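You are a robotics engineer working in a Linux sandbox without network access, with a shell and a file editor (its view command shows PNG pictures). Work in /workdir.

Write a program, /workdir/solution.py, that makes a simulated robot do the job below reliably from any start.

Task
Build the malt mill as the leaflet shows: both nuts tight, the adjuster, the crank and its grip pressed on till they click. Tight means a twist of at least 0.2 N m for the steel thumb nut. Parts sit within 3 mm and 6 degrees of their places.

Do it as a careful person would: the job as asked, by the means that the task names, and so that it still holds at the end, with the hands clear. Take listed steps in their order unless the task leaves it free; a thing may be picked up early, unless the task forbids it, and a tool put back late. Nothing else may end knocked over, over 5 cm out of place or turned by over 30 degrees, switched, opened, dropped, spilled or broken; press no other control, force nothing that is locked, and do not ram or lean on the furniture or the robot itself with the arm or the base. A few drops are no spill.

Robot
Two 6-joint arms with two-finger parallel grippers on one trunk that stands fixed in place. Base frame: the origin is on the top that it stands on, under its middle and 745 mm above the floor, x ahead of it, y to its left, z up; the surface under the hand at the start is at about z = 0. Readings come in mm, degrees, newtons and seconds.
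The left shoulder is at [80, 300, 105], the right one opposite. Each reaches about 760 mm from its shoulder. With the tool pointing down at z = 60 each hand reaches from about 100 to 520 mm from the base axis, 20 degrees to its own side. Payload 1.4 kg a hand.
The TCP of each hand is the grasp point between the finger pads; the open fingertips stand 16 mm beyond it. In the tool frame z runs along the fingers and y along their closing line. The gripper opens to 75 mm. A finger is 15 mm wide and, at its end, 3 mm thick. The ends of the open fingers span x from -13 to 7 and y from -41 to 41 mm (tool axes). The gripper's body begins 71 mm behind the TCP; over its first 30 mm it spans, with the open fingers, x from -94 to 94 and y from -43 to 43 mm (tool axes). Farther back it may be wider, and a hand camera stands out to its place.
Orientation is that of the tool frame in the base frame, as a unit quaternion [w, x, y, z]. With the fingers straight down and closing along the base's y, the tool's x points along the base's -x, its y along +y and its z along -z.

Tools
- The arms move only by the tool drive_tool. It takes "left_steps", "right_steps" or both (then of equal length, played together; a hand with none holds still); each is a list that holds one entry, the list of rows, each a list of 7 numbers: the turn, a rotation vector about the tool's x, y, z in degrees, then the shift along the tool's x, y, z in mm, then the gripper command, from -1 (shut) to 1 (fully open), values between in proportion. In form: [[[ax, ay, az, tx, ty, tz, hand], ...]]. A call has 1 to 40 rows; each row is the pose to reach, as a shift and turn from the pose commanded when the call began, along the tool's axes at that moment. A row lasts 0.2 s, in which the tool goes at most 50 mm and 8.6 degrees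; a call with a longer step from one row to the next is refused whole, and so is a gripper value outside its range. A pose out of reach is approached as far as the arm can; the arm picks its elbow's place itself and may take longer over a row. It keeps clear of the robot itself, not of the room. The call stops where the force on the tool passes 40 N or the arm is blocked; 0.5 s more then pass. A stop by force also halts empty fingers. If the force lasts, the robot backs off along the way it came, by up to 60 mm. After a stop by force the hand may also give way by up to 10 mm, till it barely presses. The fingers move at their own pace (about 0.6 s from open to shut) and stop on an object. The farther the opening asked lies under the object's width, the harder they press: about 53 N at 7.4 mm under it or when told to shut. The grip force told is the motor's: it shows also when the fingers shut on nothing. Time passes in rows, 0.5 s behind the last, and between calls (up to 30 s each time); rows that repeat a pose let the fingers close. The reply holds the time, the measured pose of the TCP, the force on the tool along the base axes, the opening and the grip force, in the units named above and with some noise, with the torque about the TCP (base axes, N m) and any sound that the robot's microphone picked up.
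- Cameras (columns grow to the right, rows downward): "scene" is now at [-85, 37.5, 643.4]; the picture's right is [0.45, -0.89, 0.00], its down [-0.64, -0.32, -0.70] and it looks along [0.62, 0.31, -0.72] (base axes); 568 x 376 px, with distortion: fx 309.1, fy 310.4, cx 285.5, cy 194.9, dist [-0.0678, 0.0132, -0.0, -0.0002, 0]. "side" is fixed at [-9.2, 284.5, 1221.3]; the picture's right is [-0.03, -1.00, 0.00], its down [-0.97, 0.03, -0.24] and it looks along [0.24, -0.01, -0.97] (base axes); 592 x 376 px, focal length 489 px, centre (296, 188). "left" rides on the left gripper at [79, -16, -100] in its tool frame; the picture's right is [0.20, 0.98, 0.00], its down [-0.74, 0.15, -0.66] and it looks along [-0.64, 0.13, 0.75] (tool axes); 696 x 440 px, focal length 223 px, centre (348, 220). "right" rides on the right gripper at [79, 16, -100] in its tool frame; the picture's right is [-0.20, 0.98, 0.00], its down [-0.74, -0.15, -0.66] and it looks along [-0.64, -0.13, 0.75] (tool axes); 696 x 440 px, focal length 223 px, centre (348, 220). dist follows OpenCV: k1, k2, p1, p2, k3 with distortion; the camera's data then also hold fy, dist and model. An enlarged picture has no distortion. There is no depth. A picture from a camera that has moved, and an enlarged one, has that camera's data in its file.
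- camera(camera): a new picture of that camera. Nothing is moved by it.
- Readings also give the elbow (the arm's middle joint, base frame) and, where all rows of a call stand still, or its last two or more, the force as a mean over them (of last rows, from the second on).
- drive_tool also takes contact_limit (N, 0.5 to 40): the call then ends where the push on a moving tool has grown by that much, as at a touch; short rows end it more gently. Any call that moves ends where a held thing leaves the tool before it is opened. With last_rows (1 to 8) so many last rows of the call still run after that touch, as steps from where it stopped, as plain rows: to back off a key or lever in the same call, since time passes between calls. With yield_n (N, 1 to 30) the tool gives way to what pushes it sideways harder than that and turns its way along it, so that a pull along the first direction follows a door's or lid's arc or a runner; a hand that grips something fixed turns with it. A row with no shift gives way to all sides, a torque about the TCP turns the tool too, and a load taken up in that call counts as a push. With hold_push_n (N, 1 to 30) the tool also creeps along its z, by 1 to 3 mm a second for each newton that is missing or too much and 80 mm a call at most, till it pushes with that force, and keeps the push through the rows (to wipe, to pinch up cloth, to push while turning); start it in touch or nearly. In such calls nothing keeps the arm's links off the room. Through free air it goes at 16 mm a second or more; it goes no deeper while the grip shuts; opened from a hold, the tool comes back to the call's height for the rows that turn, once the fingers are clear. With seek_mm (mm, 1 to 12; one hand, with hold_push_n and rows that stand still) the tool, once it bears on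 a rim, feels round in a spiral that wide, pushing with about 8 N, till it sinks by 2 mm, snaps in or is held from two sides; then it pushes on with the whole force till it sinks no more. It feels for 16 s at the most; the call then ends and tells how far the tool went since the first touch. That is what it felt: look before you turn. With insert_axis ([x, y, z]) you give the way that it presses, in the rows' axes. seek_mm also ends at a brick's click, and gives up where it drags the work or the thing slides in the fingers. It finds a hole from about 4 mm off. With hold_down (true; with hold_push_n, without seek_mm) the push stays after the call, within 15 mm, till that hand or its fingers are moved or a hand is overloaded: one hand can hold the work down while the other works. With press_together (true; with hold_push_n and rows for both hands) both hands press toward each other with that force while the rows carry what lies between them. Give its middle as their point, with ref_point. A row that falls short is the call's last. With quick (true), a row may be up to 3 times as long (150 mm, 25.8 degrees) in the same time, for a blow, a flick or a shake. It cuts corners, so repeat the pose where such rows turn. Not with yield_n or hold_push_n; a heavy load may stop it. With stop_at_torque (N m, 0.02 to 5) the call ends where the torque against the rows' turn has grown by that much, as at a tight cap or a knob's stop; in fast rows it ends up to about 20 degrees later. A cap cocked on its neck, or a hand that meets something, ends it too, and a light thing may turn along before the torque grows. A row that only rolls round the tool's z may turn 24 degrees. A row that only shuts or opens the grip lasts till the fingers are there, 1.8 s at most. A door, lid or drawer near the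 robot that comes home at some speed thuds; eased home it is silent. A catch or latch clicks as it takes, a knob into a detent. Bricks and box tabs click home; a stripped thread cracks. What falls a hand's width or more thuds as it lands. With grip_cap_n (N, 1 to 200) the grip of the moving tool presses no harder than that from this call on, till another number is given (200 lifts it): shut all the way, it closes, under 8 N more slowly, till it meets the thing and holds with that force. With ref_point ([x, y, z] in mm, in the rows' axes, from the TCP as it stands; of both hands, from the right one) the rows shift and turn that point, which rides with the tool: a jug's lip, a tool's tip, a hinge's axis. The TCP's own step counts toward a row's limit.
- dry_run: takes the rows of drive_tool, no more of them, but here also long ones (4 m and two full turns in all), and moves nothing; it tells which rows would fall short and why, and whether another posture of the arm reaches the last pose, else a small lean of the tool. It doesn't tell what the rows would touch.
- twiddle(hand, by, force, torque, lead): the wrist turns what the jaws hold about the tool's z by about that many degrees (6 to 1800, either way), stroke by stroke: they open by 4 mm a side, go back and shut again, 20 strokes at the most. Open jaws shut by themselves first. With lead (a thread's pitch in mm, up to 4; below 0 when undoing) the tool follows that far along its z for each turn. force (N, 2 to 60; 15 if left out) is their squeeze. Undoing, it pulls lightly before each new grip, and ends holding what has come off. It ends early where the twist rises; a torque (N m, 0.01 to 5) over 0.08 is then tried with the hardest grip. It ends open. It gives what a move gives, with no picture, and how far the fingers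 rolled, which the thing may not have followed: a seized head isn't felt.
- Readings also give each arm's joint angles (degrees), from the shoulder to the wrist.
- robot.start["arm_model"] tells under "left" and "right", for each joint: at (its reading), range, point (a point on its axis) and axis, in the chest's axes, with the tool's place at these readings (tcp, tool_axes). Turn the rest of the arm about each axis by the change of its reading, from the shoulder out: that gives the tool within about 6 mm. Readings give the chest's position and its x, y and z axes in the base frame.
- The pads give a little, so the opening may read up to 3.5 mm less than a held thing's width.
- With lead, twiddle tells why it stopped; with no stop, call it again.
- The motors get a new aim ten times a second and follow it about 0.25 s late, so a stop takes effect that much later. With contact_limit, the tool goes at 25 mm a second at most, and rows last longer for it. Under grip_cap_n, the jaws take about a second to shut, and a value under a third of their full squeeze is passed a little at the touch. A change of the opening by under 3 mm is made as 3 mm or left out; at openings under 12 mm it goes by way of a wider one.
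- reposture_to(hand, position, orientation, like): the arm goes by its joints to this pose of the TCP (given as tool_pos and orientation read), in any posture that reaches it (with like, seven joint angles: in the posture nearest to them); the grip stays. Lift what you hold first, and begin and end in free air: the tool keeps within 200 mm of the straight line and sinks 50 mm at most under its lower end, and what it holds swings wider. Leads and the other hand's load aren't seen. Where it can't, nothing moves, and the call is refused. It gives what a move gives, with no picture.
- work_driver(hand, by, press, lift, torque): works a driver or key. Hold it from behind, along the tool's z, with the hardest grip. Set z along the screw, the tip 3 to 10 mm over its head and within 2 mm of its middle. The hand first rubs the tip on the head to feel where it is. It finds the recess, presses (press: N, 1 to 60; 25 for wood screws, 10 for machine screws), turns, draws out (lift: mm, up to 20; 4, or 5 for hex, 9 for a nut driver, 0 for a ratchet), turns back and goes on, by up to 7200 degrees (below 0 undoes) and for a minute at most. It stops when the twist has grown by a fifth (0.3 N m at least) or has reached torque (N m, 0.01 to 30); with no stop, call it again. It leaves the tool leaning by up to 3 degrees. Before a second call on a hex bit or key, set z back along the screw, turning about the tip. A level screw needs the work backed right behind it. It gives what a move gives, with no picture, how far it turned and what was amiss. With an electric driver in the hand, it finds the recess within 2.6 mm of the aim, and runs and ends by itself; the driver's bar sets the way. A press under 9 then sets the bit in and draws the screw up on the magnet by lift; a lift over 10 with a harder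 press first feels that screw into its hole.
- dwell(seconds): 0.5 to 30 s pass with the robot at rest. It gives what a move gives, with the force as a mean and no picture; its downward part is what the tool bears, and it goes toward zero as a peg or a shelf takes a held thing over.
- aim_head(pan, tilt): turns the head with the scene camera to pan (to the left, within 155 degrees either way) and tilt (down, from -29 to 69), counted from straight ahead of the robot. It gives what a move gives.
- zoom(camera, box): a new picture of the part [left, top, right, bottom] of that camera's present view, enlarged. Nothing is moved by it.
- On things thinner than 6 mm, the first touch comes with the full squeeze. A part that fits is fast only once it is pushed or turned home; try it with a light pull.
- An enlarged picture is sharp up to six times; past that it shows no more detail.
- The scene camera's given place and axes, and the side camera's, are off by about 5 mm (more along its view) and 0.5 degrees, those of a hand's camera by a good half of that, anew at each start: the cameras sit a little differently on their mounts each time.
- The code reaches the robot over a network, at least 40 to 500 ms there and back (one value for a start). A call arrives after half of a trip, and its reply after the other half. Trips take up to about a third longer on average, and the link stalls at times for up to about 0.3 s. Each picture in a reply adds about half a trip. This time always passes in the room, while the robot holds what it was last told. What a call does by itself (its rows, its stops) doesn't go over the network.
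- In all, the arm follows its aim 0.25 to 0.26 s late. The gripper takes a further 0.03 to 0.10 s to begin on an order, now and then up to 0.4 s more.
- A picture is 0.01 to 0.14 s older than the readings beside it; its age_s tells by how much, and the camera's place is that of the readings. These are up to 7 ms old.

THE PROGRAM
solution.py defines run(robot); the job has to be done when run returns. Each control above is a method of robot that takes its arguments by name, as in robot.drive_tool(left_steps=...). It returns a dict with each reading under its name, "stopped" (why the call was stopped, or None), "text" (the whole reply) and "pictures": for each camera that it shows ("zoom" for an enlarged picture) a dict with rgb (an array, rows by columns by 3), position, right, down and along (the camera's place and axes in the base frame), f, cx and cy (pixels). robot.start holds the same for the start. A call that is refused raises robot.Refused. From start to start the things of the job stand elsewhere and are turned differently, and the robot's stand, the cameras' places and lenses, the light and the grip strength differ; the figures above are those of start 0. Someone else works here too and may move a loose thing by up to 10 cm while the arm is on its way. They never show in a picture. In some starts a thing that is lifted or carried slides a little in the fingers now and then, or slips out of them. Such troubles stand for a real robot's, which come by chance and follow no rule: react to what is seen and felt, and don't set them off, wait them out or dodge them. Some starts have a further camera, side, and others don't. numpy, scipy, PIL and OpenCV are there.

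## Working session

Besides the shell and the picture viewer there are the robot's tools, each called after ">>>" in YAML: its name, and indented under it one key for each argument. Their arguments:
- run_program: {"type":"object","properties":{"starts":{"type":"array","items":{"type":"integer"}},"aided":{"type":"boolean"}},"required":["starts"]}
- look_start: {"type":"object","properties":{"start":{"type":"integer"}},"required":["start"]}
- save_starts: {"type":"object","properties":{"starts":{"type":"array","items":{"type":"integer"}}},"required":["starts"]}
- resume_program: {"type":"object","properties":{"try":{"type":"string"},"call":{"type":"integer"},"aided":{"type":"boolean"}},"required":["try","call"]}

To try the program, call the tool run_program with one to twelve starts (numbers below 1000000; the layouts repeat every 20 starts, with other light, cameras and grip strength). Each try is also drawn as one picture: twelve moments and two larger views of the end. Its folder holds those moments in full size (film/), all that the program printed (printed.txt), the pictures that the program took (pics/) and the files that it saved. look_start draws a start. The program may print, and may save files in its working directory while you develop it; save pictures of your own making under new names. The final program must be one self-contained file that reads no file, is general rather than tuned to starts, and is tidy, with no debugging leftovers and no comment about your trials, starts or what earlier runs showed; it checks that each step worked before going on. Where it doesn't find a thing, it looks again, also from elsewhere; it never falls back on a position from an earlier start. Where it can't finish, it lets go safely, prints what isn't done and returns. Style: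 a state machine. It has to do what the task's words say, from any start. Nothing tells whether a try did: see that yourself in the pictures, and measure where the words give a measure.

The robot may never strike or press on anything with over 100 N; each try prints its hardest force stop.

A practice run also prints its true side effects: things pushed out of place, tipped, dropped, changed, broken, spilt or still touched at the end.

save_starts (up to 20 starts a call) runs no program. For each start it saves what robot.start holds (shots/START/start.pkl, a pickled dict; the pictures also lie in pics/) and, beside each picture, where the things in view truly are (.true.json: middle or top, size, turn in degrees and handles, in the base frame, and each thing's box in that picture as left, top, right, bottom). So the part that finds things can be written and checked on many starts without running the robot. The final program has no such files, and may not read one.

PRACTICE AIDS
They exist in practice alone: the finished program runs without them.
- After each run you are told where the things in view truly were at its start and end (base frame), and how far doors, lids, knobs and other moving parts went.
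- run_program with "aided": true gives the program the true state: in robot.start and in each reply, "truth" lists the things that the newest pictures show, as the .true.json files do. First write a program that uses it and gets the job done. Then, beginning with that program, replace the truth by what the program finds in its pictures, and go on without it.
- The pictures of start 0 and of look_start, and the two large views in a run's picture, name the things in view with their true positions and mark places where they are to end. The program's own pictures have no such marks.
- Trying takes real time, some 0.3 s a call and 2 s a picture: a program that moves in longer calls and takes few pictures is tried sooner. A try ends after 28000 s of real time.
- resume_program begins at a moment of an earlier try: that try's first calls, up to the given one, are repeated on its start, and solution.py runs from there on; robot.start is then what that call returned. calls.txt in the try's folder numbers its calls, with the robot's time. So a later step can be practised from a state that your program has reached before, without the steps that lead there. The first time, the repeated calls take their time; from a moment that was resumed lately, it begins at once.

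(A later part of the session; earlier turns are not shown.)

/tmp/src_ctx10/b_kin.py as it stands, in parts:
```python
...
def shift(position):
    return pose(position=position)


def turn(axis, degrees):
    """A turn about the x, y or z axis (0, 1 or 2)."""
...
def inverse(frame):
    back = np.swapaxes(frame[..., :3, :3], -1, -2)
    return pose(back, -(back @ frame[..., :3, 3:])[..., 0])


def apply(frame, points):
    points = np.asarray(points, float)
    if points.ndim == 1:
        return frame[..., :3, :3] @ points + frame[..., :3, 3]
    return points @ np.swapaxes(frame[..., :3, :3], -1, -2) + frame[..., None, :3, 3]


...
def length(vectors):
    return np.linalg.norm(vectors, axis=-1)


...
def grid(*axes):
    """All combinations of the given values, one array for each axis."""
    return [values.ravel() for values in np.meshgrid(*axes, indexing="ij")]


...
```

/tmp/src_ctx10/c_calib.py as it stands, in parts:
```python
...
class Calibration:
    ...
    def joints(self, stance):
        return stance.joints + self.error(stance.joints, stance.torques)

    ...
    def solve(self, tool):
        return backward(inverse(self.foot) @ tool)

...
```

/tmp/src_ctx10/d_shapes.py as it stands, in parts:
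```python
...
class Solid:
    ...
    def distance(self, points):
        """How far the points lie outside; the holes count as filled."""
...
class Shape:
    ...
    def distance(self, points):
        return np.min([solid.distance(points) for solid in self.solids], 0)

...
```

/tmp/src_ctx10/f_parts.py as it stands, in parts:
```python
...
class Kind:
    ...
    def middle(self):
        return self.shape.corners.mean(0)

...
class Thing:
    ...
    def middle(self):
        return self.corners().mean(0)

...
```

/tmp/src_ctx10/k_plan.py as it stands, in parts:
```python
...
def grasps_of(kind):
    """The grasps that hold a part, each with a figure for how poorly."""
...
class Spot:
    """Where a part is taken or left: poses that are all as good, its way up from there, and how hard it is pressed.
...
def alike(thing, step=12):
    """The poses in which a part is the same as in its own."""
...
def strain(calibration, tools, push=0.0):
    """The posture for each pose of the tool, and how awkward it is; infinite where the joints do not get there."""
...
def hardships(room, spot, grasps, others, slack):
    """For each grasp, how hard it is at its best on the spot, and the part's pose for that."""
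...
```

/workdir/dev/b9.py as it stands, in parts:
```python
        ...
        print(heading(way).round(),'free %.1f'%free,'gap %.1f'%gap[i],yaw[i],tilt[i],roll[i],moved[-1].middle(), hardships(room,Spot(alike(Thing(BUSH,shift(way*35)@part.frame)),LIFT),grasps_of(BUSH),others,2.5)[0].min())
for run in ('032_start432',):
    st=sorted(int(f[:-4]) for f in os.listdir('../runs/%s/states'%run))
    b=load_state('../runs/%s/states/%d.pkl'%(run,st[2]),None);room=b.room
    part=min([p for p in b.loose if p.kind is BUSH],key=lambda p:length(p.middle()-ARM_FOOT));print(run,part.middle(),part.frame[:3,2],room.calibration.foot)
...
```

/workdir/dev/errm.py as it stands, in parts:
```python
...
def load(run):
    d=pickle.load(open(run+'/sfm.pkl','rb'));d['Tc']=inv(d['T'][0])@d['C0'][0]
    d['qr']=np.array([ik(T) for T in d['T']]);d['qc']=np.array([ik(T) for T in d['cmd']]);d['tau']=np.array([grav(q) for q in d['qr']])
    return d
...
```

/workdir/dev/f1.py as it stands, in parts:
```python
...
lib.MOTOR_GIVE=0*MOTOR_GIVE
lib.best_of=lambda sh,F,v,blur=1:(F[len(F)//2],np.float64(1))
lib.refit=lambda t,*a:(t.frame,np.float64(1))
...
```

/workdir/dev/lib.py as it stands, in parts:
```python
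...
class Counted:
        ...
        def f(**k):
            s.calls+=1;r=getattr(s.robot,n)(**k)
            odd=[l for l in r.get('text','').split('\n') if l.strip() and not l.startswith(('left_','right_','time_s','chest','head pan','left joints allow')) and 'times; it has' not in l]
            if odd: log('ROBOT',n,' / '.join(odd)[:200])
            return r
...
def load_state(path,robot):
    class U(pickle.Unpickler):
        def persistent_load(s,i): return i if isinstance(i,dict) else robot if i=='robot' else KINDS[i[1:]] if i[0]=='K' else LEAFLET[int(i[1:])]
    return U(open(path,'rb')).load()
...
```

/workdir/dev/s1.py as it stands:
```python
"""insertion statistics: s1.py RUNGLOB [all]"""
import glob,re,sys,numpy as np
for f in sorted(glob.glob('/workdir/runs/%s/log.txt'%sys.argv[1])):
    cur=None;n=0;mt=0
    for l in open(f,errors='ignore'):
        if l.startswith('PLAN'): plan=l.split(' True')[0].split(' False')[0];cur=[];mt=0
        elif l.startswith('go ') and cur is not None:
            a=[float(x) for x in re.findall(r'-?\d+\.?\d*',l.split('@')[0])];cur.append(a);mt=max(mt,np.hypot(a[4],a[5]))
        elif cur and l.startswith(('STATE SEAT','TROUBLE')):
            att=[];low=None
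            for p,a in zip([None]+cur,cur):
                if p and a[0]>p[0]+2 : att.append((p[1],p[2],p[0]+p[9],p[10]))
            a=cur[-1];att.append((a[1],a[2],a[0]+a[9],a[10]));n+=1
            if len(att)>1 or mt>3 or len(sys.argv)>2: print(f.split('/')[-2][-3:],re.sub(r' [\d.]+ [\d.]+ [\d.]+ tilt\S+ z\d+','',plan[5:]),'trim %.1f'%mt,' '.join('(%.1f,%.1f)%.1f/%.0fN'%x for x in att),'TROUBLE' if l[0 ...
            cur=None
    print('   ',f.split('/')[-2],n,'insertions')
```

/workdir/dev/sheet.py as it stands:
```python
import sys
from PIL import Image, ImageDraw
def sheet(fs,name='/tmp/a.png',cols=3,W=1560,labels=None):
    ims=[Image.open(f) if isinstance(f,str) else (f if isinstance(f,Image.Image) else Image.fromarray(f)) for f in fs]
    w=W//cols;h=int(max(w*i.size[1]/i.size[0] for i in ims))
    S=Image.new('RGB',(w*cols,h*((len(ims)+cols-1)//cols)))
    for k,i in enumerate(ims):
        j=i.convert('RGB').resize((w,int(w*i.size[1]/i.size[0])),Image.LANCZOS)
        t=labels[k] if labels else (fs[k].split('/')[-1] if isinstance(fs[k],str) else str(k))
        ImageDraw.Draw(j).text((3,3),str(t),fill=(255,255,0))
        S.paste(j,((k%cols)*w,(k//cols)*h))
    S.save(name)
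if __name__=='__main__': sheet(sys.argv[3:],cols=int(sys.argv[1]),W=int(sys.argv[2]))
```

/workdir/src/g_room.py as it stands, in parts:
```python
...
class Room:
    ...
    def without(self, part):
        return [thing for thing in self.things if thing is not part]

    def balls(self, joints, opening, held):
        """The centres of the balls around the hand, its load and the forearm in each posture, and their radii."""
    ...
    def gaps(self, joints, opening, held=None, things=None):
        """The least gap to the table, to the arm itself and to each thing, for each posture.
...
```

View /tmp/a.png

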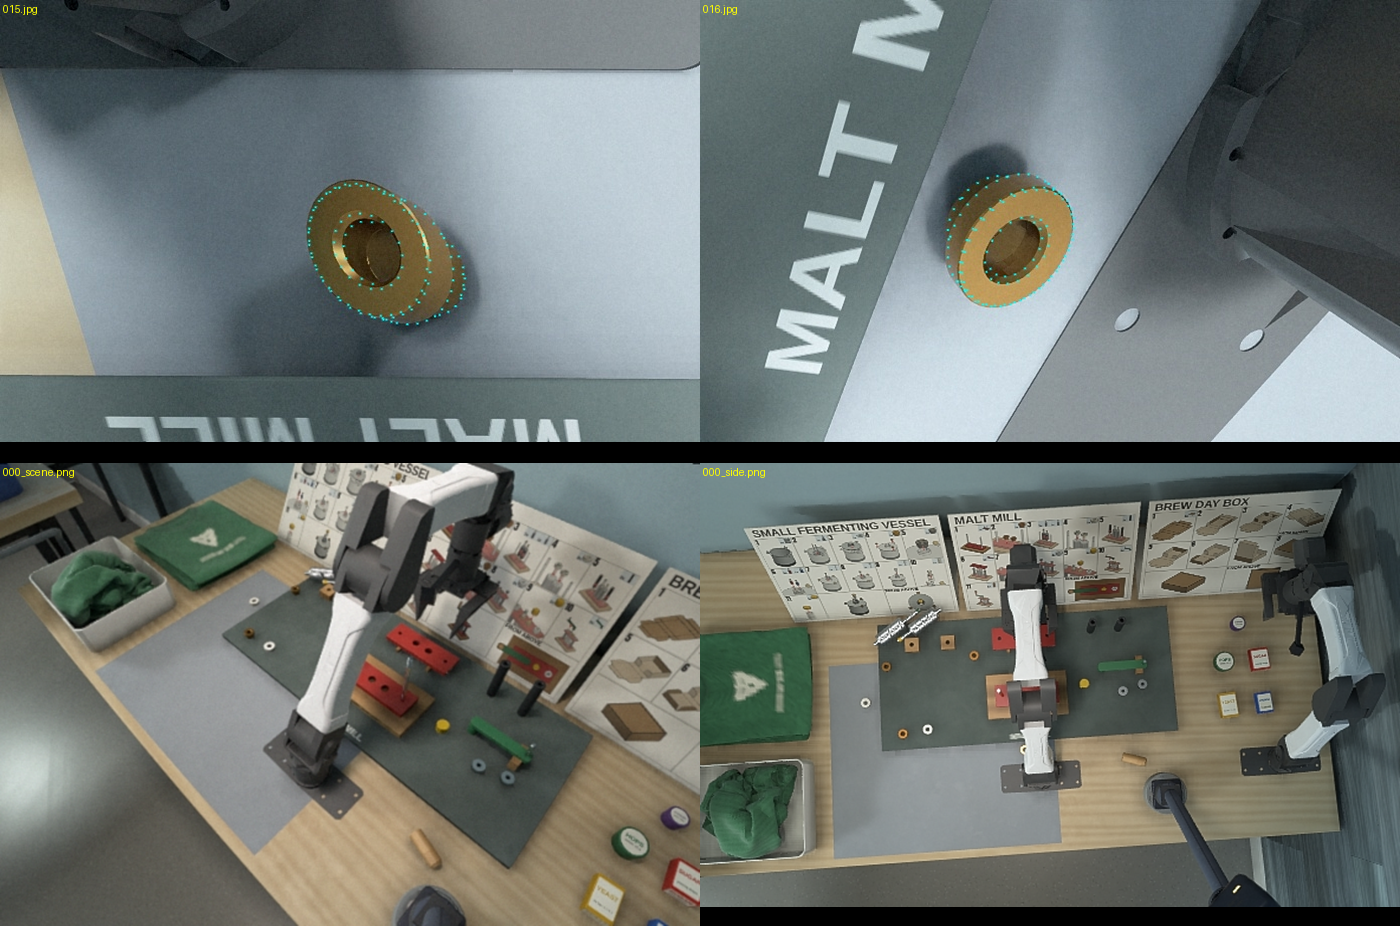

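```bash
cd /workdir/dev; cat > b10.py <<'E'
from lib import *
run='032_start432'
st=sorted(int(f[:-4]) for f in os.listdir('../runs/%s/states'%run))
b=load_state('../runs/%s/states/%d.pkl'%(run,st[2]),None);room=b.room
part=min([p for p in b.loose if p.kind is BUSH],key=lambda p:length(p.middle()-ARM_FOOT));others=room.without(part)
G=grasps_of(BUSH)
for y in (0,15,30,45,60,80,100,-80,-100,-120):
    print(y,['%.0f'%hardships(room,Spot(alike(Thing(BUSH,shift([x,y,0])@part.frame)),LIFT),G,others,2.5)[0].min() for x in (-5,0,5,10)])
yaw, tilt, roll = grid(np.arange(0, 360, 15), np.arange(-60, 61, 10), (-30, -15, 0, 15, 30))
leans = turn(2, yaw) @ turn(1, 180 + tilt) @ turn(0, roll) @ shift(-FINGERTIP)
for y in (-20,-10,0,20,40,60,80,100):
    tools=shift([111,334+y,17])@leans
    j,c=strain(room.calibration,tools);ok=np.flatnonzero(np.isfinite(c));g=room.gaps(j[ok],SHUT,things=others).min(1);o=np.argsort(-g)[:4]
    print(y,[(round(g[i],1),yaw[ok[i]],tilt[ok[i]],roll[ok[i]]) for i in o].__repr__().replace('np.int64','').replace('np.float64',''))
E
time python b10.py
```

```text
0 ['inf', 'inf', 'inf', 'inf']
15 ['inf', 'inf', 'inf', 'inf']
30 ['inf', 'inf', 'inf', 'inf']
45 ['inf', 'inf', '4', '2']
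60 ['2', '2', '2', '2']
80 ['1', '1', '2', '2']
100 ['1', '1', '1', '2']
-80 ['inf', 'inf', 'inf', 'inf']
-100 ['inf', '3', '2', '3']
-120 ['3', '2', '2', '3']
-20 [((5.9), (75), (30), (-15)), ((5.9), (90), (20), (-30)), ((5.8), (105), (20), (-30)), ((5.7), (90), (30), (-15))]
-10 [((11.1), (90), (20), (-30)), ((9.9), (90), (30), (-15)), ((9.6), (105), (20), (-30)), ((8.9), (105), (10), (-30))]
0 [((13.2), (90), (20), (-30)), ((11.7), (105), (10), (-30)), ((11.5), (75), (20), (-15)), ((11.3), (105), (20), (-30))]
20 [((13.2), (90), (10), (-30)), ((13.2), (90), (20), (-30)), ((12.7), (90), (10), (-15)), ((12.7), (90), (20), (-15))]
40 [((13.2), (90), (10), (-30)), ((13.2), (90), (20), (-30)), ((12.7), (90), (0), (-15)), ((12.7), (90), (10), (-15))]
60 [((13.8), (105), (-10), (-30)), ((13.8), (105), (0), (-30)), ((13.8), (105), (10), (-30)), ((13.8), (105), (20), (-30))]
80 [((16.6), (150), (0), (-15)), ((16.6), (105), (0), (-15)), ((16.6), (120), (0), (-15)), ((16.6), (135), (0), (-15))]
100 [((17.0), (135), (0), (0)), ((17.0), (315), (0), (0)), ((17.0), (105), (0), (0)), ((17.0), (120), (0), (0))]
real	0m35.871s
user	0m33.319s
sys	0m0.716s
```

```bash
cd /workdir; for k in grip crank adjuster nut ring bush tube "end plate" "long roller" "short roller"; do echo -n "$k: "; grep -h "^gauge $k" runs/03[02]_*/log.txt | sed "s/gauge $k //" | cut -d' ' -f1 | sort -n | head -12 | tr '\n' ' '; echo; done; sed -n 76,175p runs/032_start431/log.txt | grep -v "^ROBOT\|^STATE" | cut -c1-150 | head -64
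```

```text
grip: 0.11 0.11 0.16 0.17 0.18 0.20 0.21 0.22 0.23 0.24 0.24 0.24 
crank: 0.13 0.14 0.15 0.16 0.18 0.19 0.19 0.23 0.24 0.24 0.25 0.25 
adjuster: 0.47 0.49 0.49 0.52 0.53 0.54 0.54 0.56 0.58 0.58 0.59 0.59 
nut: 0.41 0.41 0.48 0.48 0.49 0.49 0.49 0.50 0.50 0.50 0.50 0.50 
ring: 0.13 0.14 0.14 0.45 0.48 0.49 0.51 0.52 0.53 0.54 0.54 0.55 
bush: 0.07 0.10 0.12 0.49 0.49 0.49 0.49 0.50 0.50 0.50 0.52 0.53 
tube: 0.54 0.56 0.56 0.57 0.57 0.57 0.58 0.58 0.58 0.60 0.60 0.61 
end plate: 0.64 0.65 0.66 0.66 0.67 0.68 0.70 0.74 0.75 0.75 0.75 0.77 
long roller: 0.49 0.50 0.53 0.53 0.53 0.54 0.54 0.55 0.55 0.56 0.56 0.57 
short roller: 0.12 0.12 0.12 0.13 0.18 0.18 0.40 0.50 0.50 0.51 0.53 0.54 
go 11.06 [ 0.3 -1.3 0. ] [ 0.1 -1.  0. ] [-0.  0.7 0.2] 0.50 0 @175
go 11.06 [ 0.3 -1.3 0. ] [ 0.1 -0.5 0. ] [-0.  1.  0.5] -0.60 0 @176
go 11.06 [ 0.3 -1.3 0. ] [0.1 0.2 0. ] [ 0.1 -0.1 -0. ] -0.30 0 @177
go 6.06 [ 0.3 -1.3 0. ] [0.1 0.1 0. ] [0.4 0.4 3.9] 3.00 0 @178
go 1.06 [ 0.3 -1.3 0. ] [0.1 0.1 0. ] [ 0.4 -0.2 8.9] 6.60 0 @179
go 13.00 [ 0.3 -1.3 0. ] [0.1 0.1 0. ] [-0.7 -0.5 -0.4] -0.20 0 @180
go 12 [-0.3 1.3 0. ] [0.1 0.1 0. ] [-0.8 -2.9 1.8] -0.20 0 @181
go 12 [-0.3 1.3 0. ] [-0.4 -1.9 0. ] [-0.6 -0.7 1.4] 1.20 0 @182
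go 12 [-0.3 1.3 0. ] [-0.9 -2.4 0. ] [0.9 0.3 1.9] 0.00 0 @183
go 7.00 [-0.3 1.3 0. ] [-0.2 -2.2 0. ] [0.8 0.4 2.3] 0.30 0 @184
go 2.00 [-0.3 1.3 0. ] [-0.2 -2.2 0. ] [ 0.6 -0.  5.7] 3.30 0 @185
go -3.00 [-0.3 1.3 0. ] [-0.2 -2.2 0. ] [ 0.7 -0.8 9.8] 6.80 0 @186
go 10.83 [-0.3 1.3 0. ] [-0.2 -2.2 0. ] [-0.2 0.1 -0.6] -0.10 0 @187
go 9.83 [1.3 0.3 0. ] [-0.2 -2.2 0. ] [-0.9 0.9 1.2] 0.30 0 @188
go 9.83 [1.3 0.3 0. ] [-0.9 -1.6 0. ] [-0.8 1.4 0.9] 0.40 0 @189
go 9.83 [1.3 0.3 0. ] [-1.4 -0.6 0. ] [-0.7 1.  0.4] -0.70 0 @190
go 4.83 [1.3 0.3 0. ] [-1.9 0.1 0. ] [-0.9 0.3 4.5] 3.30 0 @191
go 13.00 [1.3 0.3 0. ] [-1.9 0.1 0. ] [-1.3 -0.2 -1.4] -0.60 0 @192
go 12 [-1.3 -0.3 0. ] [-1.9 0.1 0. ] [ 1.5 0.2 -0.4] 0.20 0 @193
go 12 [-1.3 -0.3 0. ] [-0.9 0.3 0. ] [-0.3 0.1 -0.2] 0.10 0 @194
go 7.00 [-1.3 -0.3 0. ] [-1.1 0.3 0. ] [ 0.7 -0.1 3.2] 1.50 0 @195
go 2.00 [-1.3 -0.3 0. ] [-1.1 0.3 0. ] [0.7 0.3 8.1] 5.60 0 @196
go 13.00 [-1.3 -0.3 0. ] [-1.1 0.3 0. ] [-0.1 0.3 -0.8] -0.90 0 @197
go 12 [ 0.5 -2.5 0. ] [-1.1 0.3 0. ] [0.3 0.7 0.1] 0.20 0 @198
go 12 [ 0.5 -2.5 0. ] [-0.9 0.8 0. ] [ 0.7 -0.1 0.3] -0.10 0 @199
go 7.00 [ 0.5 -2.5 0. ] [-0.4 0.8 0. ] [-0. -0.2 3.1] 4.50 0 @200
go 13.00 [ 0.5 -2.5 0. ] [-0.4 0.8 0. ] [-1.9 -0.4 -1.8] -0.50 0 @201
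go 12 [-0.5 2.5 0. ] [-0.4 0.8 0. ] [-0.8 -2.2 1.7] -0.20 0 @202
go 12 [-0.5 2.5 0. ] [-1. -0.8 0. ] [ 1. -1.8 1.1] -0.90 0 @203
go 12 [-0.5 2.5 0. ] [-0.3 -2.  0. ] [ 0.2 -0.1 1.1] 0.70 0 @204
go 7.00 [-0.5 2.5 0. ] [-0.2 -2.1 0. ] [ 1. -0.1 2.9] 2.80 0 @205
go 2.00 [-0.5 2.5 0. ] [-0.2 -2.1 0. ] [ 1.1 -0.3 7.9] 6.10 0 @206
go 13.00 [-0.5 2.5 0. ] [-0.2 -2.1 0. ] [-0.3 -0.2 -1.4] -0.50 0 @207
held 0.51/0.51/0.51 [-0.1 0.1 0.1 0.2 -0. -0.3] 19.60 #47 #48 @209
offset 0.52 [ 0. -0.3 0.  0.3 0.8 0.5] #49 #50 @209
go 12 [0. 0. 0.] [-0.2 -2.1 0. ] [0.2 3.2 0.9] 0.30 0 @210
go 12 [0. 0. 0.] [-0.  0.1 0. ] [-0.7 0.1 -0.6] -0.40 0 @211
go 12 [0. 0. 0.] [-0.5 0.2 0. ] [0.1 0.1 0.2] -0.30 0 @212
go 7.00 [0. 0. 0.] [-0.5 0.3 0. ] [0.6 0.6 3.1] 1.00 0 @213
go 2.00 [0. 0. 0.] [-0.5 0.3 0. ] [0.9 0.3 7.6] 5.70 0 @214
go 13.00 [0. 0. 0.] [-0.5 0.3 0. ] [ 0.4 0.4 -0.7] -0.60 0 @215
go 12 [ 0.8 -3.9 0. ] [-0.5 0.3 0. ] [0.2 1.7 0. ] -0.50 0 @216
go 12 [ 0.8 -3.9 0. ] [-0.3 1.5 0. ] [ 0.1 0.7 -0.4] -0.10 0 @217
go 7.00 [ 0.8 -3.9 0. ] [-0.3 1.9 0. ] [0.1 0.2 3.8] 2.80 0 @218
go 2.00 [ 0.8 -3.9 0. ] [-0.3 1.9 0. ] [ 1.1 -1.2 8.2] 6.10 0 @219
go 13.00 [ 0.8 -3.9 0. ] [-0.3 1.9 0. ] [ 0.2 -1.7 0.6] -0.50 0 @220
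go 12 [-0.8 3.9 0. ] [-0.3 1.9 0. ] [ 0.2 -3.5 2. ] -0.30 0 @221
go 12 [-0.8 3.9 0. ] [-0.1 -0.5 0. ] [ 0.4 -1.1 1. ] 0.80 0 @222
go 12 [-0.8 3.9 0. ] [ 0.2 -1.3 0. ] [0.2 0.5 1.4] 0.00 0 @223
go 7.00 [-0.8 3.9 0. ] [ 0.3 -1.  0. ] [0.7 0.2 3.1] 2.10 0 @224
go 2.00 [-0.8 3.9 0. ] [ 0.3 -1.  0. ] [0.8 0.1 8.1] 5.70 0 @225
go 13.00 [-0.8 3.9 0. ] [ 0.3 -1.  0. ] [-1.2 -0.5 -1. ] -0.40 0 @226
TROUBLE 1 INSERT Trouble('the bush does not go in')  @226
held 0.59/0.59/0.58 [ 0.1 -0.1 -0.1 -0.1 -0.  0.1] 19.60 #51 @229
down [ 1.5 -0.9 3.2] 1.70 @231
search [5.9 5.9 5.8 5.9] #52 @237
mill 0.58 [ 0.3 -0.2 0.1 -0.2 0.7 0.6] #53 @239
study bush bush 1.02 [ 0.2 -0.3 0.1 0.8 0.6 -0.1] #54 #55 @244
PLAN 1 bush 18.11 22 32 tilt40/-18 z38 tilt39/77 z59 True (0, 0) @244
sight bush 0.55 0.55 [0. 0. 0. 0. 0.4 0.8] #56 @246
sight bush 0.53 0.53 [ 0.  0.  0. -0.4 0.7 0.7] #57 @250
sight bush 0.49 0.50 [-0.  0. -0. -0.4 0.5 0.8] #58 @254
miss 0.81 [-0.8 -0.2 -0.2] 31.60 @254
shut 21.10 55.00 [-0.1 0.3 -0.4] @255
```

```bash
cd /workdir; sed -n 50,72p runs/032_start431/log.txt | grep -v "^ROBOT\|^STATE" | cut -c1-150; echo ....;  sed -n 150,200p runs/032_start431/log.txt | grep -v "^ROBOT\|^STATE" | cut -c1-120 | head -44; grep -h "^gauge grip" runs/03[02]_*/log.txt | cut -c1-70 | awk '{print $3}' | tr '\n' ' '; grep -c "^gauge grip" runs/03[02]_*/log.txt
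```

```text
sight bush 0.55 0.55 [ 0. -0. -0.  0.2 -0.3 0.5] #34 @144
sight bush 0.55 0.55 [ 0. -0. -0.  0.6 -1.  0.4] #35 @147
sight bush 0.52 0.52 [ 0. -0. -0.  0.6 -0.8 0.2] #36 @150
miss 0.74 [-0.7 -0.2 -0.2] 31.70 @150
shut 19.70 54.60 [-0.4 -0.4 -0.3] @151
lifted [-0.1 -1. -7. ] [-1.  0.3 0.2] @153
held 0.58/0.59/0.57 [-0.4 -0.1 0.2 0.1 -0.1 -0.1] 19.70 #37 @154
held 0.54/0.54/0.53 [ 0.2 -0.7 -0.1 -0.1 -0.  0.1] 19.60 #38 @156
held 0.45/0.45/0.45 [ 0.4 -0.3 -0.2 -0.3 -0.1 0.3] 19.60 #39 #40 @159
offset 0.52 [ 0. -0.3 0.1 0.3 1.5 0.4] #41 #42 @159
go 12 [0. 0. 0.] [0. 0. 0.] [ 0.3 -1. -0. ] 0.20 0 @160
go 12 [0. 0. 0.] [ 0.2 -0.7 0. ] [-0.2 -0.  0.3] 0.10 0 @161
go 7.00 [0. 0. 0.] [ 0.1 -0.7 0. ] [-0.3 0.2 2.3] -0.60 0 @162
go 2.00 [0. 0. 0.] [ 0.1 -0.7 0. ] [ 0.4 -1.1 6.4] 4.60 0 @163
go 12.37 [0. 0. 0.] [ 0.1 -0.7 0. ] [-0.6 -1.4 -2.2] 0.00 0 @164
go 11.37 [0. 0. 0.] [ 0.1 -0.7 0. ] [ 0.2 -0.6 0.1] 0.10 0 @165
go 6.37 [0. 0. 0.] [ 0.2 -1.1 0. ] [ 0.2 -0.1 2.8] 1.60 0 @166
go 1.37 [0. 0. 0.] [ 0.2 -1.1 0. ] [ 0.2 -1.2 6.9] 4.00 0 @167
go 12.27 [0. 0. 0.] [ 0.2 -1.1 0. ] [-1.3 -1. -1.9] -1.60 0 @168
held 0.51/0.51/0.51 [-0.3 0.5 0.2 0.4 0.1 -0.3] 19.60 #43 #44 @170
offset 0.52 [ 0. -0.3 -0.1 0.3 0.4 0.4] #45 #46 @170
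go 11.27 [0. 0. 0.] [ 0.2 -1.1 0. ] [-0.1 0.2 1.2] 0.10 0 @171
....
go 12 [0. 0. 0.] [0. 0. 0.] [ 3.5 -4.2 1.4] 1.00 0 @265
go 12 [0. 0. 0.] [ 2.5 -2.9 0. ] [ 2.4 -4.  0.5] 1.40 0 @266
go 12 [0. 0. 0.] [ 4.1 -5.7 0. ] [ 3. -4.1 0.4] 1.70 0 @267
go 13.00 [0. 0. 0.] [ 6.3 -8.6 0. ] [ 3.7 -4.4 -0.8] 0.70 0 @268
go 12 [0. 0. 0.] [ 6.3 -8.6 0. ] [ 3.3 -4.  0.7] 0.50 0 @269
go 12 [0. 0. 0.] [ 8.6 -11.4  0. ] [ 1.8 -2.6 2. ] 3.00 0 @270
go 12 [0. 0. 0.] [ 9.8 -13.3  0. ] [1.3 0.1 3.6] 3.80 0 @271
go 7.00 [0. 0. 0.] [ 10.7 -13.2  0. ] [1.8 1.4 6.5] 4.30 0 @272
go 2.00 [0. 0. 0.] [ 10.7 -13.2  0. ] [1.6 2.6 9. ] 4.90 0 @273
go -3.00 [0. 0. 0.] [ 10.7 -13.2  0. ] [ 2.  3.8 13.9] 6.00 0 @274
go 13.00 [0. 0. 0.] [ 10.7 -13.2  0. ] [-1.4 3.3 -1.8] -0.30 0 @275
held 0.55/0.55/0.55 [ 0.5 -0.2 0.4 -0.2 -0.2 0.1] 21.20 #65 #66 @277
offset 0.28 [ 0.1 0.3 -1.2 -3.7 0.6 0. ] #67 #68 @277
go 12 [0. 0. 0.] [ 10.7 -13.2  0. ] [-3.  4.8 -0.3] 0.20 0 @278
go 12 [0. 0. 0.] [ 8.6 -9.8 0. ] [-3.2 5.1 -0.1] -0.20 0 @279
go 12 [0. 0. 0.] [ 6.4 -6.2 0. ] [-3.4 4.6 0.4] -0.30 0 @280
go 13.00 [0. 0. 0.] [ 4.1 -3.1 0. ] [-3.4 3.9 -0.9] -0.70 0 @281
go 12 [0.3 1.3 0. ] [ 4.1 -3.1 0. ] [-3.5 2.4 0.6] 0.00 0 @282
go 12 [0.3 1.3 0. ] [ 1.6 -1.4 0. ] [-1.8 1.6 1.5] -0.30 0 @283
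go 12 [0.3 1.3 0. ] [ 0.3 -0.3 0. ] [-1.5 1.2 1.3] -0.50 0 @284
go 7.00 [0.3 1.3 0. ] [-0.7 0.6 0. ] [0.9 0.4 3.2] 1.10 0 @285
go 2.00 [0.3 1.3 0. ] [-0.7 0.6 0. ] [1.7 1.9 8.2] 4.20 0 @286
go 13.00 [0.3 1.3 0. ] [-0.7 0.6 0. ] [ 0.4 1.9 -0.4] -0.90 0 @287
go 12 [-0.3 -1.3 0. ] [-0.7 0.6 0. ] [-0.1 -0.5 0.8] -0.20 0 @288
go 7.00 [-0.3 -1.3 0. ] [-0.8 0.3 0. ] [ 0.5 -0.5 3.3] 1.30 0 @289
go 2.00 [-0.3 -1.3 0. ] [-0.8 0.3 0. ] [1.5 2.1 8.3] 2.40 0 @290
go 13.00 [-0.3 -1.3 0. ] [-0.8 0.3 0. ] [ 0.7 1.1 -0.7] -0.50 0 @291
go 12 [-1.3 0.3 0. ] [-0.8 0.3 0. ] [ 1.9 -1.7 1.4] -0.10 0 @292
go 12 [-1.3 0.3 0. ] [ 0.6 -1.  0. ] [ 0.8 -0.6 1.8] -0.70 0 @293
go 12 [-1.3 0.3 0. ] [ 1.1 -1.4 0. ] [-1.1 -0.2 0.4] -0.30 0 @294
go 7.00 [-1.3 0.3 0. ] [ 0.3 -1.5 0. ] [0.2 0.3 3.3] 1.10 0 @295
go 2.00 [-1.3 0.3 0. ] [ 0.3 -1.5 0. ] [0.8 1.8 8.3] 2.80 0 @296
go 13.00 [-1.3 0.3 0. ] [ 0.3 -1.5 0. ] [-1.  0.9 -0.9] -0.20 0 @297
go 12 [ 1.3 -0.3 0. ] [ 0.3 -1.5 0. ] [-0.1 -0.1 1.9] 0.20 0 @298
go 7.00 [ 1.3 -0.3 0. ] [ 0.3 -1.6 0. ] [0.9 1. 3.3] 0.70 0 @299
go 2.00 [ 1.3 -0.3 0. ] [ 0.3 -1.6 0. ] [1.2 1.3 8.2] 3.40 0 @300
go 13.00 [ 1.3 -0.3 0. ] [ 0.3 -1.6 0. ] [ 0.2 0.1 -0.2] -0.20 0 @301
go 12 [0.6 2.5 0. ] [ 0.3 -1.6 0. ] [ 0.5 -0.  0.7] 0.90 0 @302
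go 7.00 [0.6 2.5 0. ] [ 0.6 -1.6 0. ] [1. 0.5 3.3] 1.40 0 @303
go 2.00 [0.6 2.5 0. ] [ 0.6 -1.6 0. ] [1.4 2. 8.3] 2.80 0 @304
go 13.00 [0.6 2.5 0. ] [ 0.6 -1.6 0. ] [-0.3 1.8 -0.7] -0.40 0 @305
go 12 [-0.6 -2.5 0. ] [ 0.6 -1.6 0. ] [0.3 2.1 0.5] -0.60 0 @306
go 12 [-0.6 -2.5 0. ] [ 0.8 -0.1 0. ] [-0.2 0.7 1.1] -0.40 0 @307
go 12 [-0.6 -2.5 0. ] [0.7 0.3 0. ] [ 0.5 -0.2 0.8] -0.30 0 @308
0.39 0.34 0.32 0.20 0.35 0.24 0.39 0.38 0.16 0.30 0.23 0.17 0.11 0.22 0.18 0.11 0.37 0.43 0.24 0.36 0.25 0.34 0.44 0.24 0.36 0.38 0.21 0.44 0.57 0.69 0.64 0.59 0.60 0.59 0.68 runs/030_start301/log.txt:5
runs/030_start302/log.txt:5
runs/030_start304/log.txt:12
runs/030_start305/log.txt:0
runs/030_start306/log.txt:1
runs/030_start307/log.txt:5
runs/030_start308/log.txt:0
runs/030_start312/log.txt:0
runs/032_start425/log.txt:1
runs/032_start428/log.txt:1
runs/032_start431/log.txt:0
runs/032_start432/log.txt:0
runs/032_start434/log.txt:1
runs/032_start435/log.txt:1
runs/032_start436/log.txt:2
runs/032_start437/log.txt:1
```

```bash
cd /workdir; grep -n "PLAN" runs/032_start431/log.txt | head -5; sed -n 140,150p runs/032_start431/log.txt | cut -c1-150; cd dev; python sheet.py 3 1800 ../runs/032_start431/ov/0{39,40,42,44,62,66}.jpg; python s1.py '03[02]_*' | tail -40
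```

```text
21:PLAN 0 bush 18.00 22 32 tilt0/126 z27 tilt0/137 z60 True (0, 0) @103
49:PLAN 1 bush 17.68 22 32 tilt-30/-131 z39 tilt-29/101 z60 True (0, 0) @142
138:PLAN 1 bush 18.11 22 32 tilt40/-18 z38 tilt39/77 z59 True (0, 0) @244
209:PLAN 1 bush 18.81 22 32 tilt-31/-102 z36 tilt39/46 z59 True (0, 0) @332
278:PLAN 2 long roller 21.98 32 42 tilt40/108 z61 tilt39/58 z92 True (0, 0) @428
sight bush 0.53 0.53 [ 0.  0.  0. -0.4 0.7 0.7] #57 @250
sight bush 0.49 0.50 [-0.  0. -0. -0.4 0.5 0.8] #58 @254
miss 0.81 [-0.8 -0.2 -0.2] 31.60 @254
shut 21.10 55.00 [-0.1 0.3 -0.4] @255
lifted [ 0.6 -1. -4.9] [ 0.5 0.2 -0.5] @257
held 0.54/0.58/0.58 [-0.2 -0.1 -0.2 0.2 -0. -0.7] 21.10 #59 @258
STATE INSERT t=572 cpu=5 @258
held 0.55/0.57/0.57 [-0. -0.1 -0.  0.5 -0.1 -0.6] 21.10 #60 @261
held 0.56/0.56/0.56 [ 0.  0.  0. -0. -0. -0.1] 21.10 #61 #62 @264
offset 0.49 [-0.  0.3 -0.1 -1.2 0.3 -0.3] #63 #64 @264
go 12 [0. 0. 0.] [0. 0. 0.] [ 3.5 -4.2 1.4] 1.00 0 @265
    030_start305 5 insertions
306 9 bush tilt-29/-173 z163 trim 0.9 (0.0,0.0)9.2/5N (0.0,0.0)9.0/4N (0.0,0.0)1.3/3N 
306 11 nut tilt-49/162 z171 trim 1.5 (0.0,0.0)18.4/5N (0.0,0.0)7.4/2N 
    030_start306 16 insertions
307 1 bush tilt-49/139 z57 trim 0.9 (0.0,0.0)8.5/8N (0.0,0.0)8.6/6N (0.0,0.0)7.6/4N (1.0,-0.9)2.5/6N 
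307 2 long roller tilt-80/-137 z138 trim 3.8 (0.0,0.0)1.0/-4N 
307 10 bush tilt-39/-149 z162 trim 3.2 (0.0,0.0)8.7/3N (0.0,0.0)8.5/6N (0.0,0.0)8.4/5N (1.1,0.7)9.2/5N (-1.1,-0.7)1.7/4N 
307 11 nut tilt-49/163 z171 trim 1.2 (0.0,0.0)18.4/3N (0.0,0.0)7.3/1N 
307 15 grip tilt69/-17 z224 trim 1.3 (0.0,0.0)32.8/2N (0.0,0.0)2.6/-0N 
    030_start307 16 insertions
308 2 long roller tilt-70/-137 z139 trim 1.6 (0.0,0.0)14.7/-0N (0.0,0.0)0.8/-4N 
308 10 bush tilt-40/-150 z162 trim 0.6 (0.0,0.0)8.3/4N (0.0,0.0)8.4/5N (0.0,0.0)1.4/5N 
308 11 nut tilt-50/162 z171 trim 0.8 (0.0,0.0)18.5/6N (0.0,0.0)18.4/3N (0.0,0.0)7.4/3N 
308 12 nut tilt-50/-149 z171 trim 1.1 (0.0,0.0)18.5/6N (0.0,0.0)18.4/4N (0.0,0.0)7.5/2N 
    030_start308 15 insertions
    030_start312 10 insertions
425 8 end plate tilt9/89 z145 trim 1.1 (0.0,0.0)28.9/10N (0.0,0.0)8.0/2N (0.0,0.0)1.3/-0N 
    032_start425 16 insertions
428 9 bush tilt-29/-174 z163 trim 1.2 (0.0,0.0)9.7/3N (0.0,0.0)9.2/5N (0.0,0.0)1.2/4N 
428 11 nut tilt-49/161 z171 trim 0.9 (0.0,0.0)20.2/3N (0.0,0.0)7.6/4N 
428 15 grip tilt-49/-146 z219 trim 1.5 (0.0,0.0)10.8/0N (0.0,0.0)35.4/2N (0.0,0.0)8.8/0N 
    032_start428 16 insertions
431 1 bush tilt-29/101 z60 trim 2.6 (0.0,0.0)8.4/5N (0.0,0.0)8.3/4N (0.0,0.0)8.1/3N (0.3,-1.3)10.0/7N (-0.3,1.3)6.8/7N (1.3,0.3)9.3/3N (-1.3,-0.3)10.1/6N (0.5,-2.5)10.1/4N (-0.5,2.5)9.9/6N (0.0,0.0)9.6/6N (0.8,-3.9)10.2/6N (-0.8,3.9)10.1/6N (-0.8,3.9)12.0/-0N TROUBLE
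431 1 bush tilt39/77 z59 trim 17.0 (0.0,0.0)10.9/6N (0.3,1.3)10.2/4N (-0.3,-1.3)10.3/2N (-1.3,0.3)10.3/3N (1.3,-0.3)10.2/3N (0.6,2.5)10.3/3N (-0.6,-2.5)10.3/3N (-0.6,-2.5)11.3/-1N TROUBLE
431 1 bush tilt39/46 z59 trim 1.4 (0.0,0.0)9.8/5N (0.0,0.0)10.4/4N (0.0,0.0)9.3/4N (0.1,1.3)10.4/2N (-0.1,-1.3)9.4/4N (-1.3,0.1)2.0/3N 
431 3 short roller tilt59/46 z142 trim 1.9 (0.0,0.0)13.1/-2N (0.0,0.0)13.0/0N (0.0,0.0)11.1/-4N (1.0,0.8)12.9/-2N (-1.0,-0.8)12.8/-2N (-0.8,1.0)12.8/-0N (0.8,-1.0)12.7/-2N (2.1,1.6)9.9/-4N 
    032_start431 6 insertions
    032_start432 0 insertions
    032_start434 16 insertions
435 1 bush tilt0/-137 z60 trim 0.9 (0.0,0.0)10.1/6N (0.0,0.0)0.9/4N 
435 10 bush tilt-29/-173 z163 trim 3.0 (0.0,0.0)8.4/7N (0.0,0.0)8.4/5N (0.0,0.0)8.4/6N (1.3,0.1)8.8/5N (-1.3,-0.1)0.4/4N 
    032_start435 16 insertions
436 9 bush tilt-30/-174 z163 trim 1.4 (0.0,0.0)9.2/5N (0.0,0.0)1.7/4N 
436 10 bush tilt-30/-174 z163 trim 1.3 (0.0,0.0)8.3/4N (0.0,0.0)0.3/2N 
436 11 nut tilt-50/161 z171 trim 0.6 (0.0,0.0)18.9/5N (0.0,0.0)18.8/3N (0.0,0.0)7.6/3N 
    032_start436 16 insertions
437 1 bush tilt-29/101 z60 trim 2.6 (0.0,0.0)9.7/6N (0.0,0.0)9.6/6N (0.0,0.0)9.3/6N (0.3,-1.3)9.6/5N (-0.3,1.3)5.5/4N 
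437 7 tube tilt-50/-149 z99 trim 2.4 (0.0,0.0)122.6/2N (0.0,0.0)0.6/3N 
437 9 bush tilt-40/162 z162 trim 2.0 (0.0,0.0)9.0/5N (0.0,0.0)1.3/4N 
    032_start437 16 insertions
```

View /tmp/a.png

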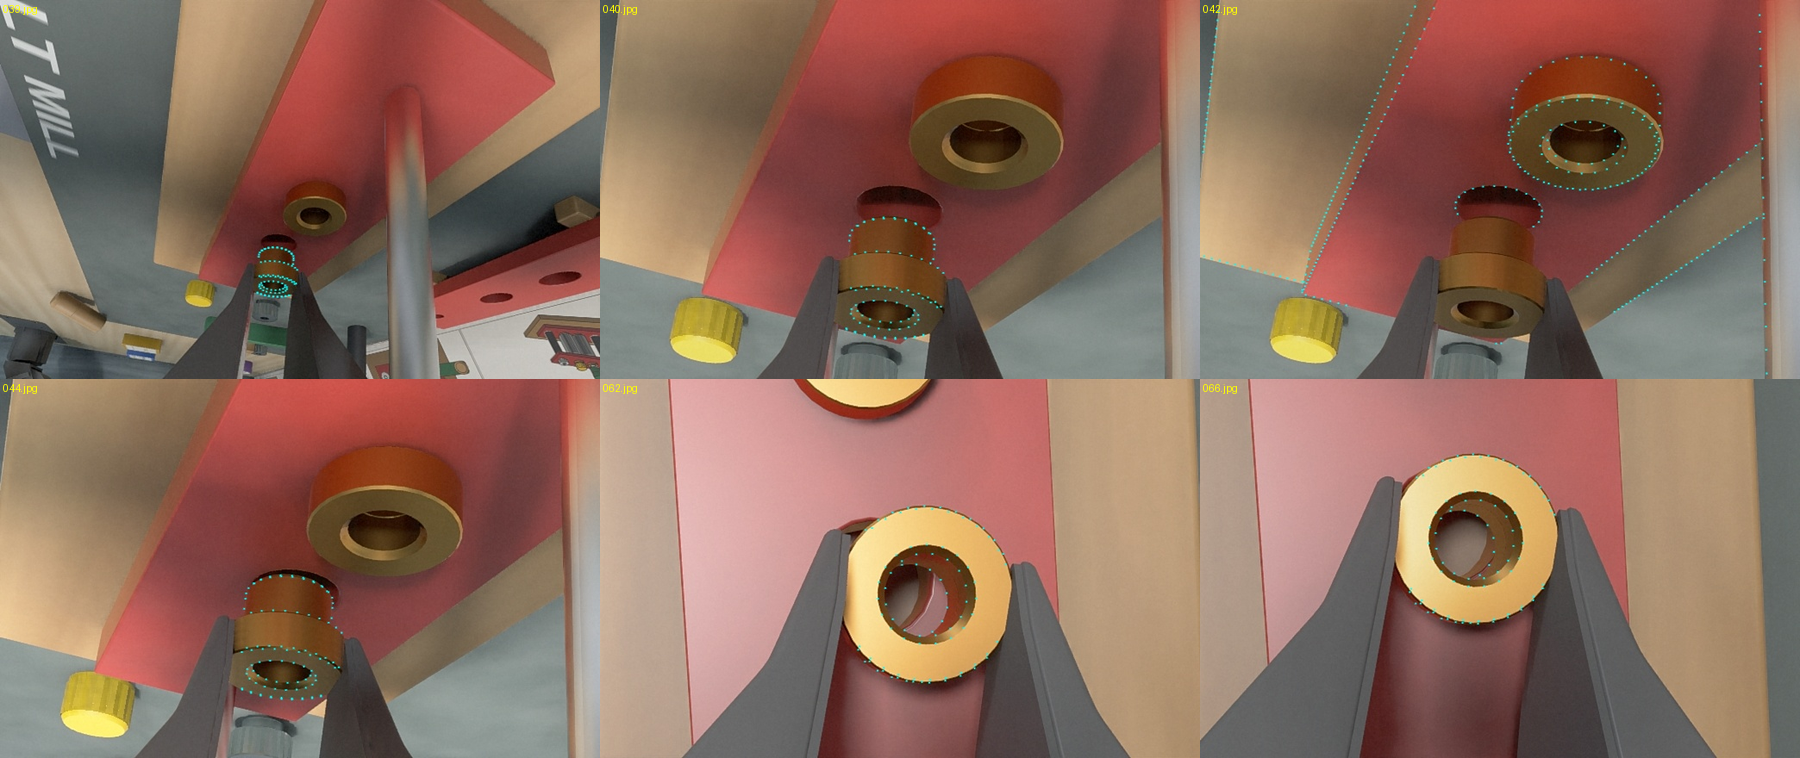

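```bash
cd /workdir/dev; ls ../runs/032_start431/states | sort -n | tr '\n' ' '; cat > b11.py <<'E'
from lib import *
def near(room,joints,opening,thing):
    c,r,_=room.balls(joints[None],opening,None);d=thing.distance(c[0])-r;o=np.argsort(d)[:3]
    T=room.calibration.tool(joints)
    rods=[apply(inverse(T),apply(thing.frame,[s*60,0,ROD_TOP])) for s in(1,-1)]
    return [(round(d[i],1),apply(inverse(T),c[0][i]).round().tolist(),r[i]) for i in o],rods
for run,sts,ovs in (('032_start431',(154,258),(40,44,62,66)),):
    b=load_state('../runs/%s/states/%d.pkl'%(run,sts[0]),None);room=b.room
    for n in ovs:
        d,tool,cam,things,_=pickle.load(open('../runs/%s/ov/%03d.pkl'%(run,n),'rb'))
        for dz in (0,-10):
            print(n,dz,near(room,room.calibration.solve(shift(dz*UP)@tool),21,b.mill.base).__repr__().replace('np.float64',''))
E
python b11.py
```

```text
26.pkl 98.pkl 103.pkl 116.pkl 125.pkl 131.pkl 137.pkl 142.pkl 154.pkl 226.pkl 235.pkl 239.pkl 244.pkl 258.pkl 313.pkl 323.pkl 327.pkl 332.pkl 345.pkl 387.pkl 393.pkl 396.pkl 401.pkl 403.pkl 407.pkl 423.pkl 428.pkl 448.pkl 459.pkl 465.pkl 468.pkl 473.pkl 488.pkl 544.pkl 550.pkl 561.pkl 572.pkl 614.pkl 651.pkl 693.pkl 695.pkl 699.pkl 771.pkl 813.pkl 855.pkl 860.pkl 862.pkl 866.pkl 877.pkl 921.pkl 993.pkl 998.pkl 1015.pkl 1017.pkl 1021.pkl 1033.pkl 1036.pkl 1040.pkl 1045.pkl 1047.pkl 1051.pkl 1056.pkl 1058.pkl 1062.pkl 1067.pkl 1069.pkl 1073.pkl 1090.pkl 1095.pkl 1112.pkl 1114.pkl 1118.pkl 1123.pkl 1140.pkl 1144.pkl 40 0 ([((-1.4), [-82.0, -24.0, -60.0], (13.0)), ((6.3), [-62.0, -23.0, -47.0], (12.0)), ((6.6), [10.0, -5.0, -123.0], (12.0))], [array([  13.44,   14.56, -114.22]), array([-88.58, -10.1 , -56.05])])
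40 -10 ([((-1.5), [-82.0, -23.0, -60.0], (13.0)), ((3.2), [10.0, -5.0, -123.0], (12.0)), ((3.5), [6.0, 12.0, 14.0], (1.5))], [array([   8.49,   14.51, -122.92]), array([-93.53, -10.15, -64.74])])
44 0 ([((0.9), [-82.0, -24.0, -60.0], (13.0)), ((6.8), [10.0, -5.0, -123.0], (12.0)), ((8.5), [-62.0, -23.0, -47.0], (12.0))], [array([  10.69,   16.46, -116.47]), array([-91.51,  -8.09, -58.57])])
44 -10 ([((0.0), [6.0, -12.0, 14.0], (1.5)), ((0.1), [6.0, 12.0, 14.0], (1.5)), ((0.9), [-82.0, -24.0, -60.0], (13.0))], [array([   5.76,   16.47, -125.17]), array([-96.44,  -8.08, -67.27])])
62 0 ([((0.8), [-4.0, 22.0, -47.0], (12.0)), ((1.0), [-12.0, 18.0, -35.0], (8.0)), ((1.4), [-25.0, 16.0, -25.0], (6.0))], [array([126.24, -18.97, -19.95]), array([ 35.79,   6.43, -94.61])])
62 -10 ([((0.8), [-4.0, 22.0, -47.0], (12.0)), ((1.0), [-12.0, 18.0, -35.0], (8.0)), ((1.1), [-6.0, -12.0, 15.0], (1.5))], [array([132.62, -18.86, -27.64]), array([  42.18,    6.54, -102.31])])
66 0 ([((-8.3), [-6.0, 24.0, -60.0], (13.0)), ((-7.6), [-24.0, 18.0, -35.0], (8.0)), ((-7.2), [-4.0, 22.0, -47.0], (12.0))], [array([123.54, -10.49, -26.64]), array([  33.23,   17.89, -100.38])])
66 -10 ([((-8.3), [-6.0, 23.0, -60.0], (13.0)), ((-7.6), [-24.0, 19.0, -35.0], (8.0)), ((-7.2), [-4.0, 22.0, -47.0], (12.0))], [array([129.93, -10.12, -34.33]), array([  39.62,   18.27, -108.07])])
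```

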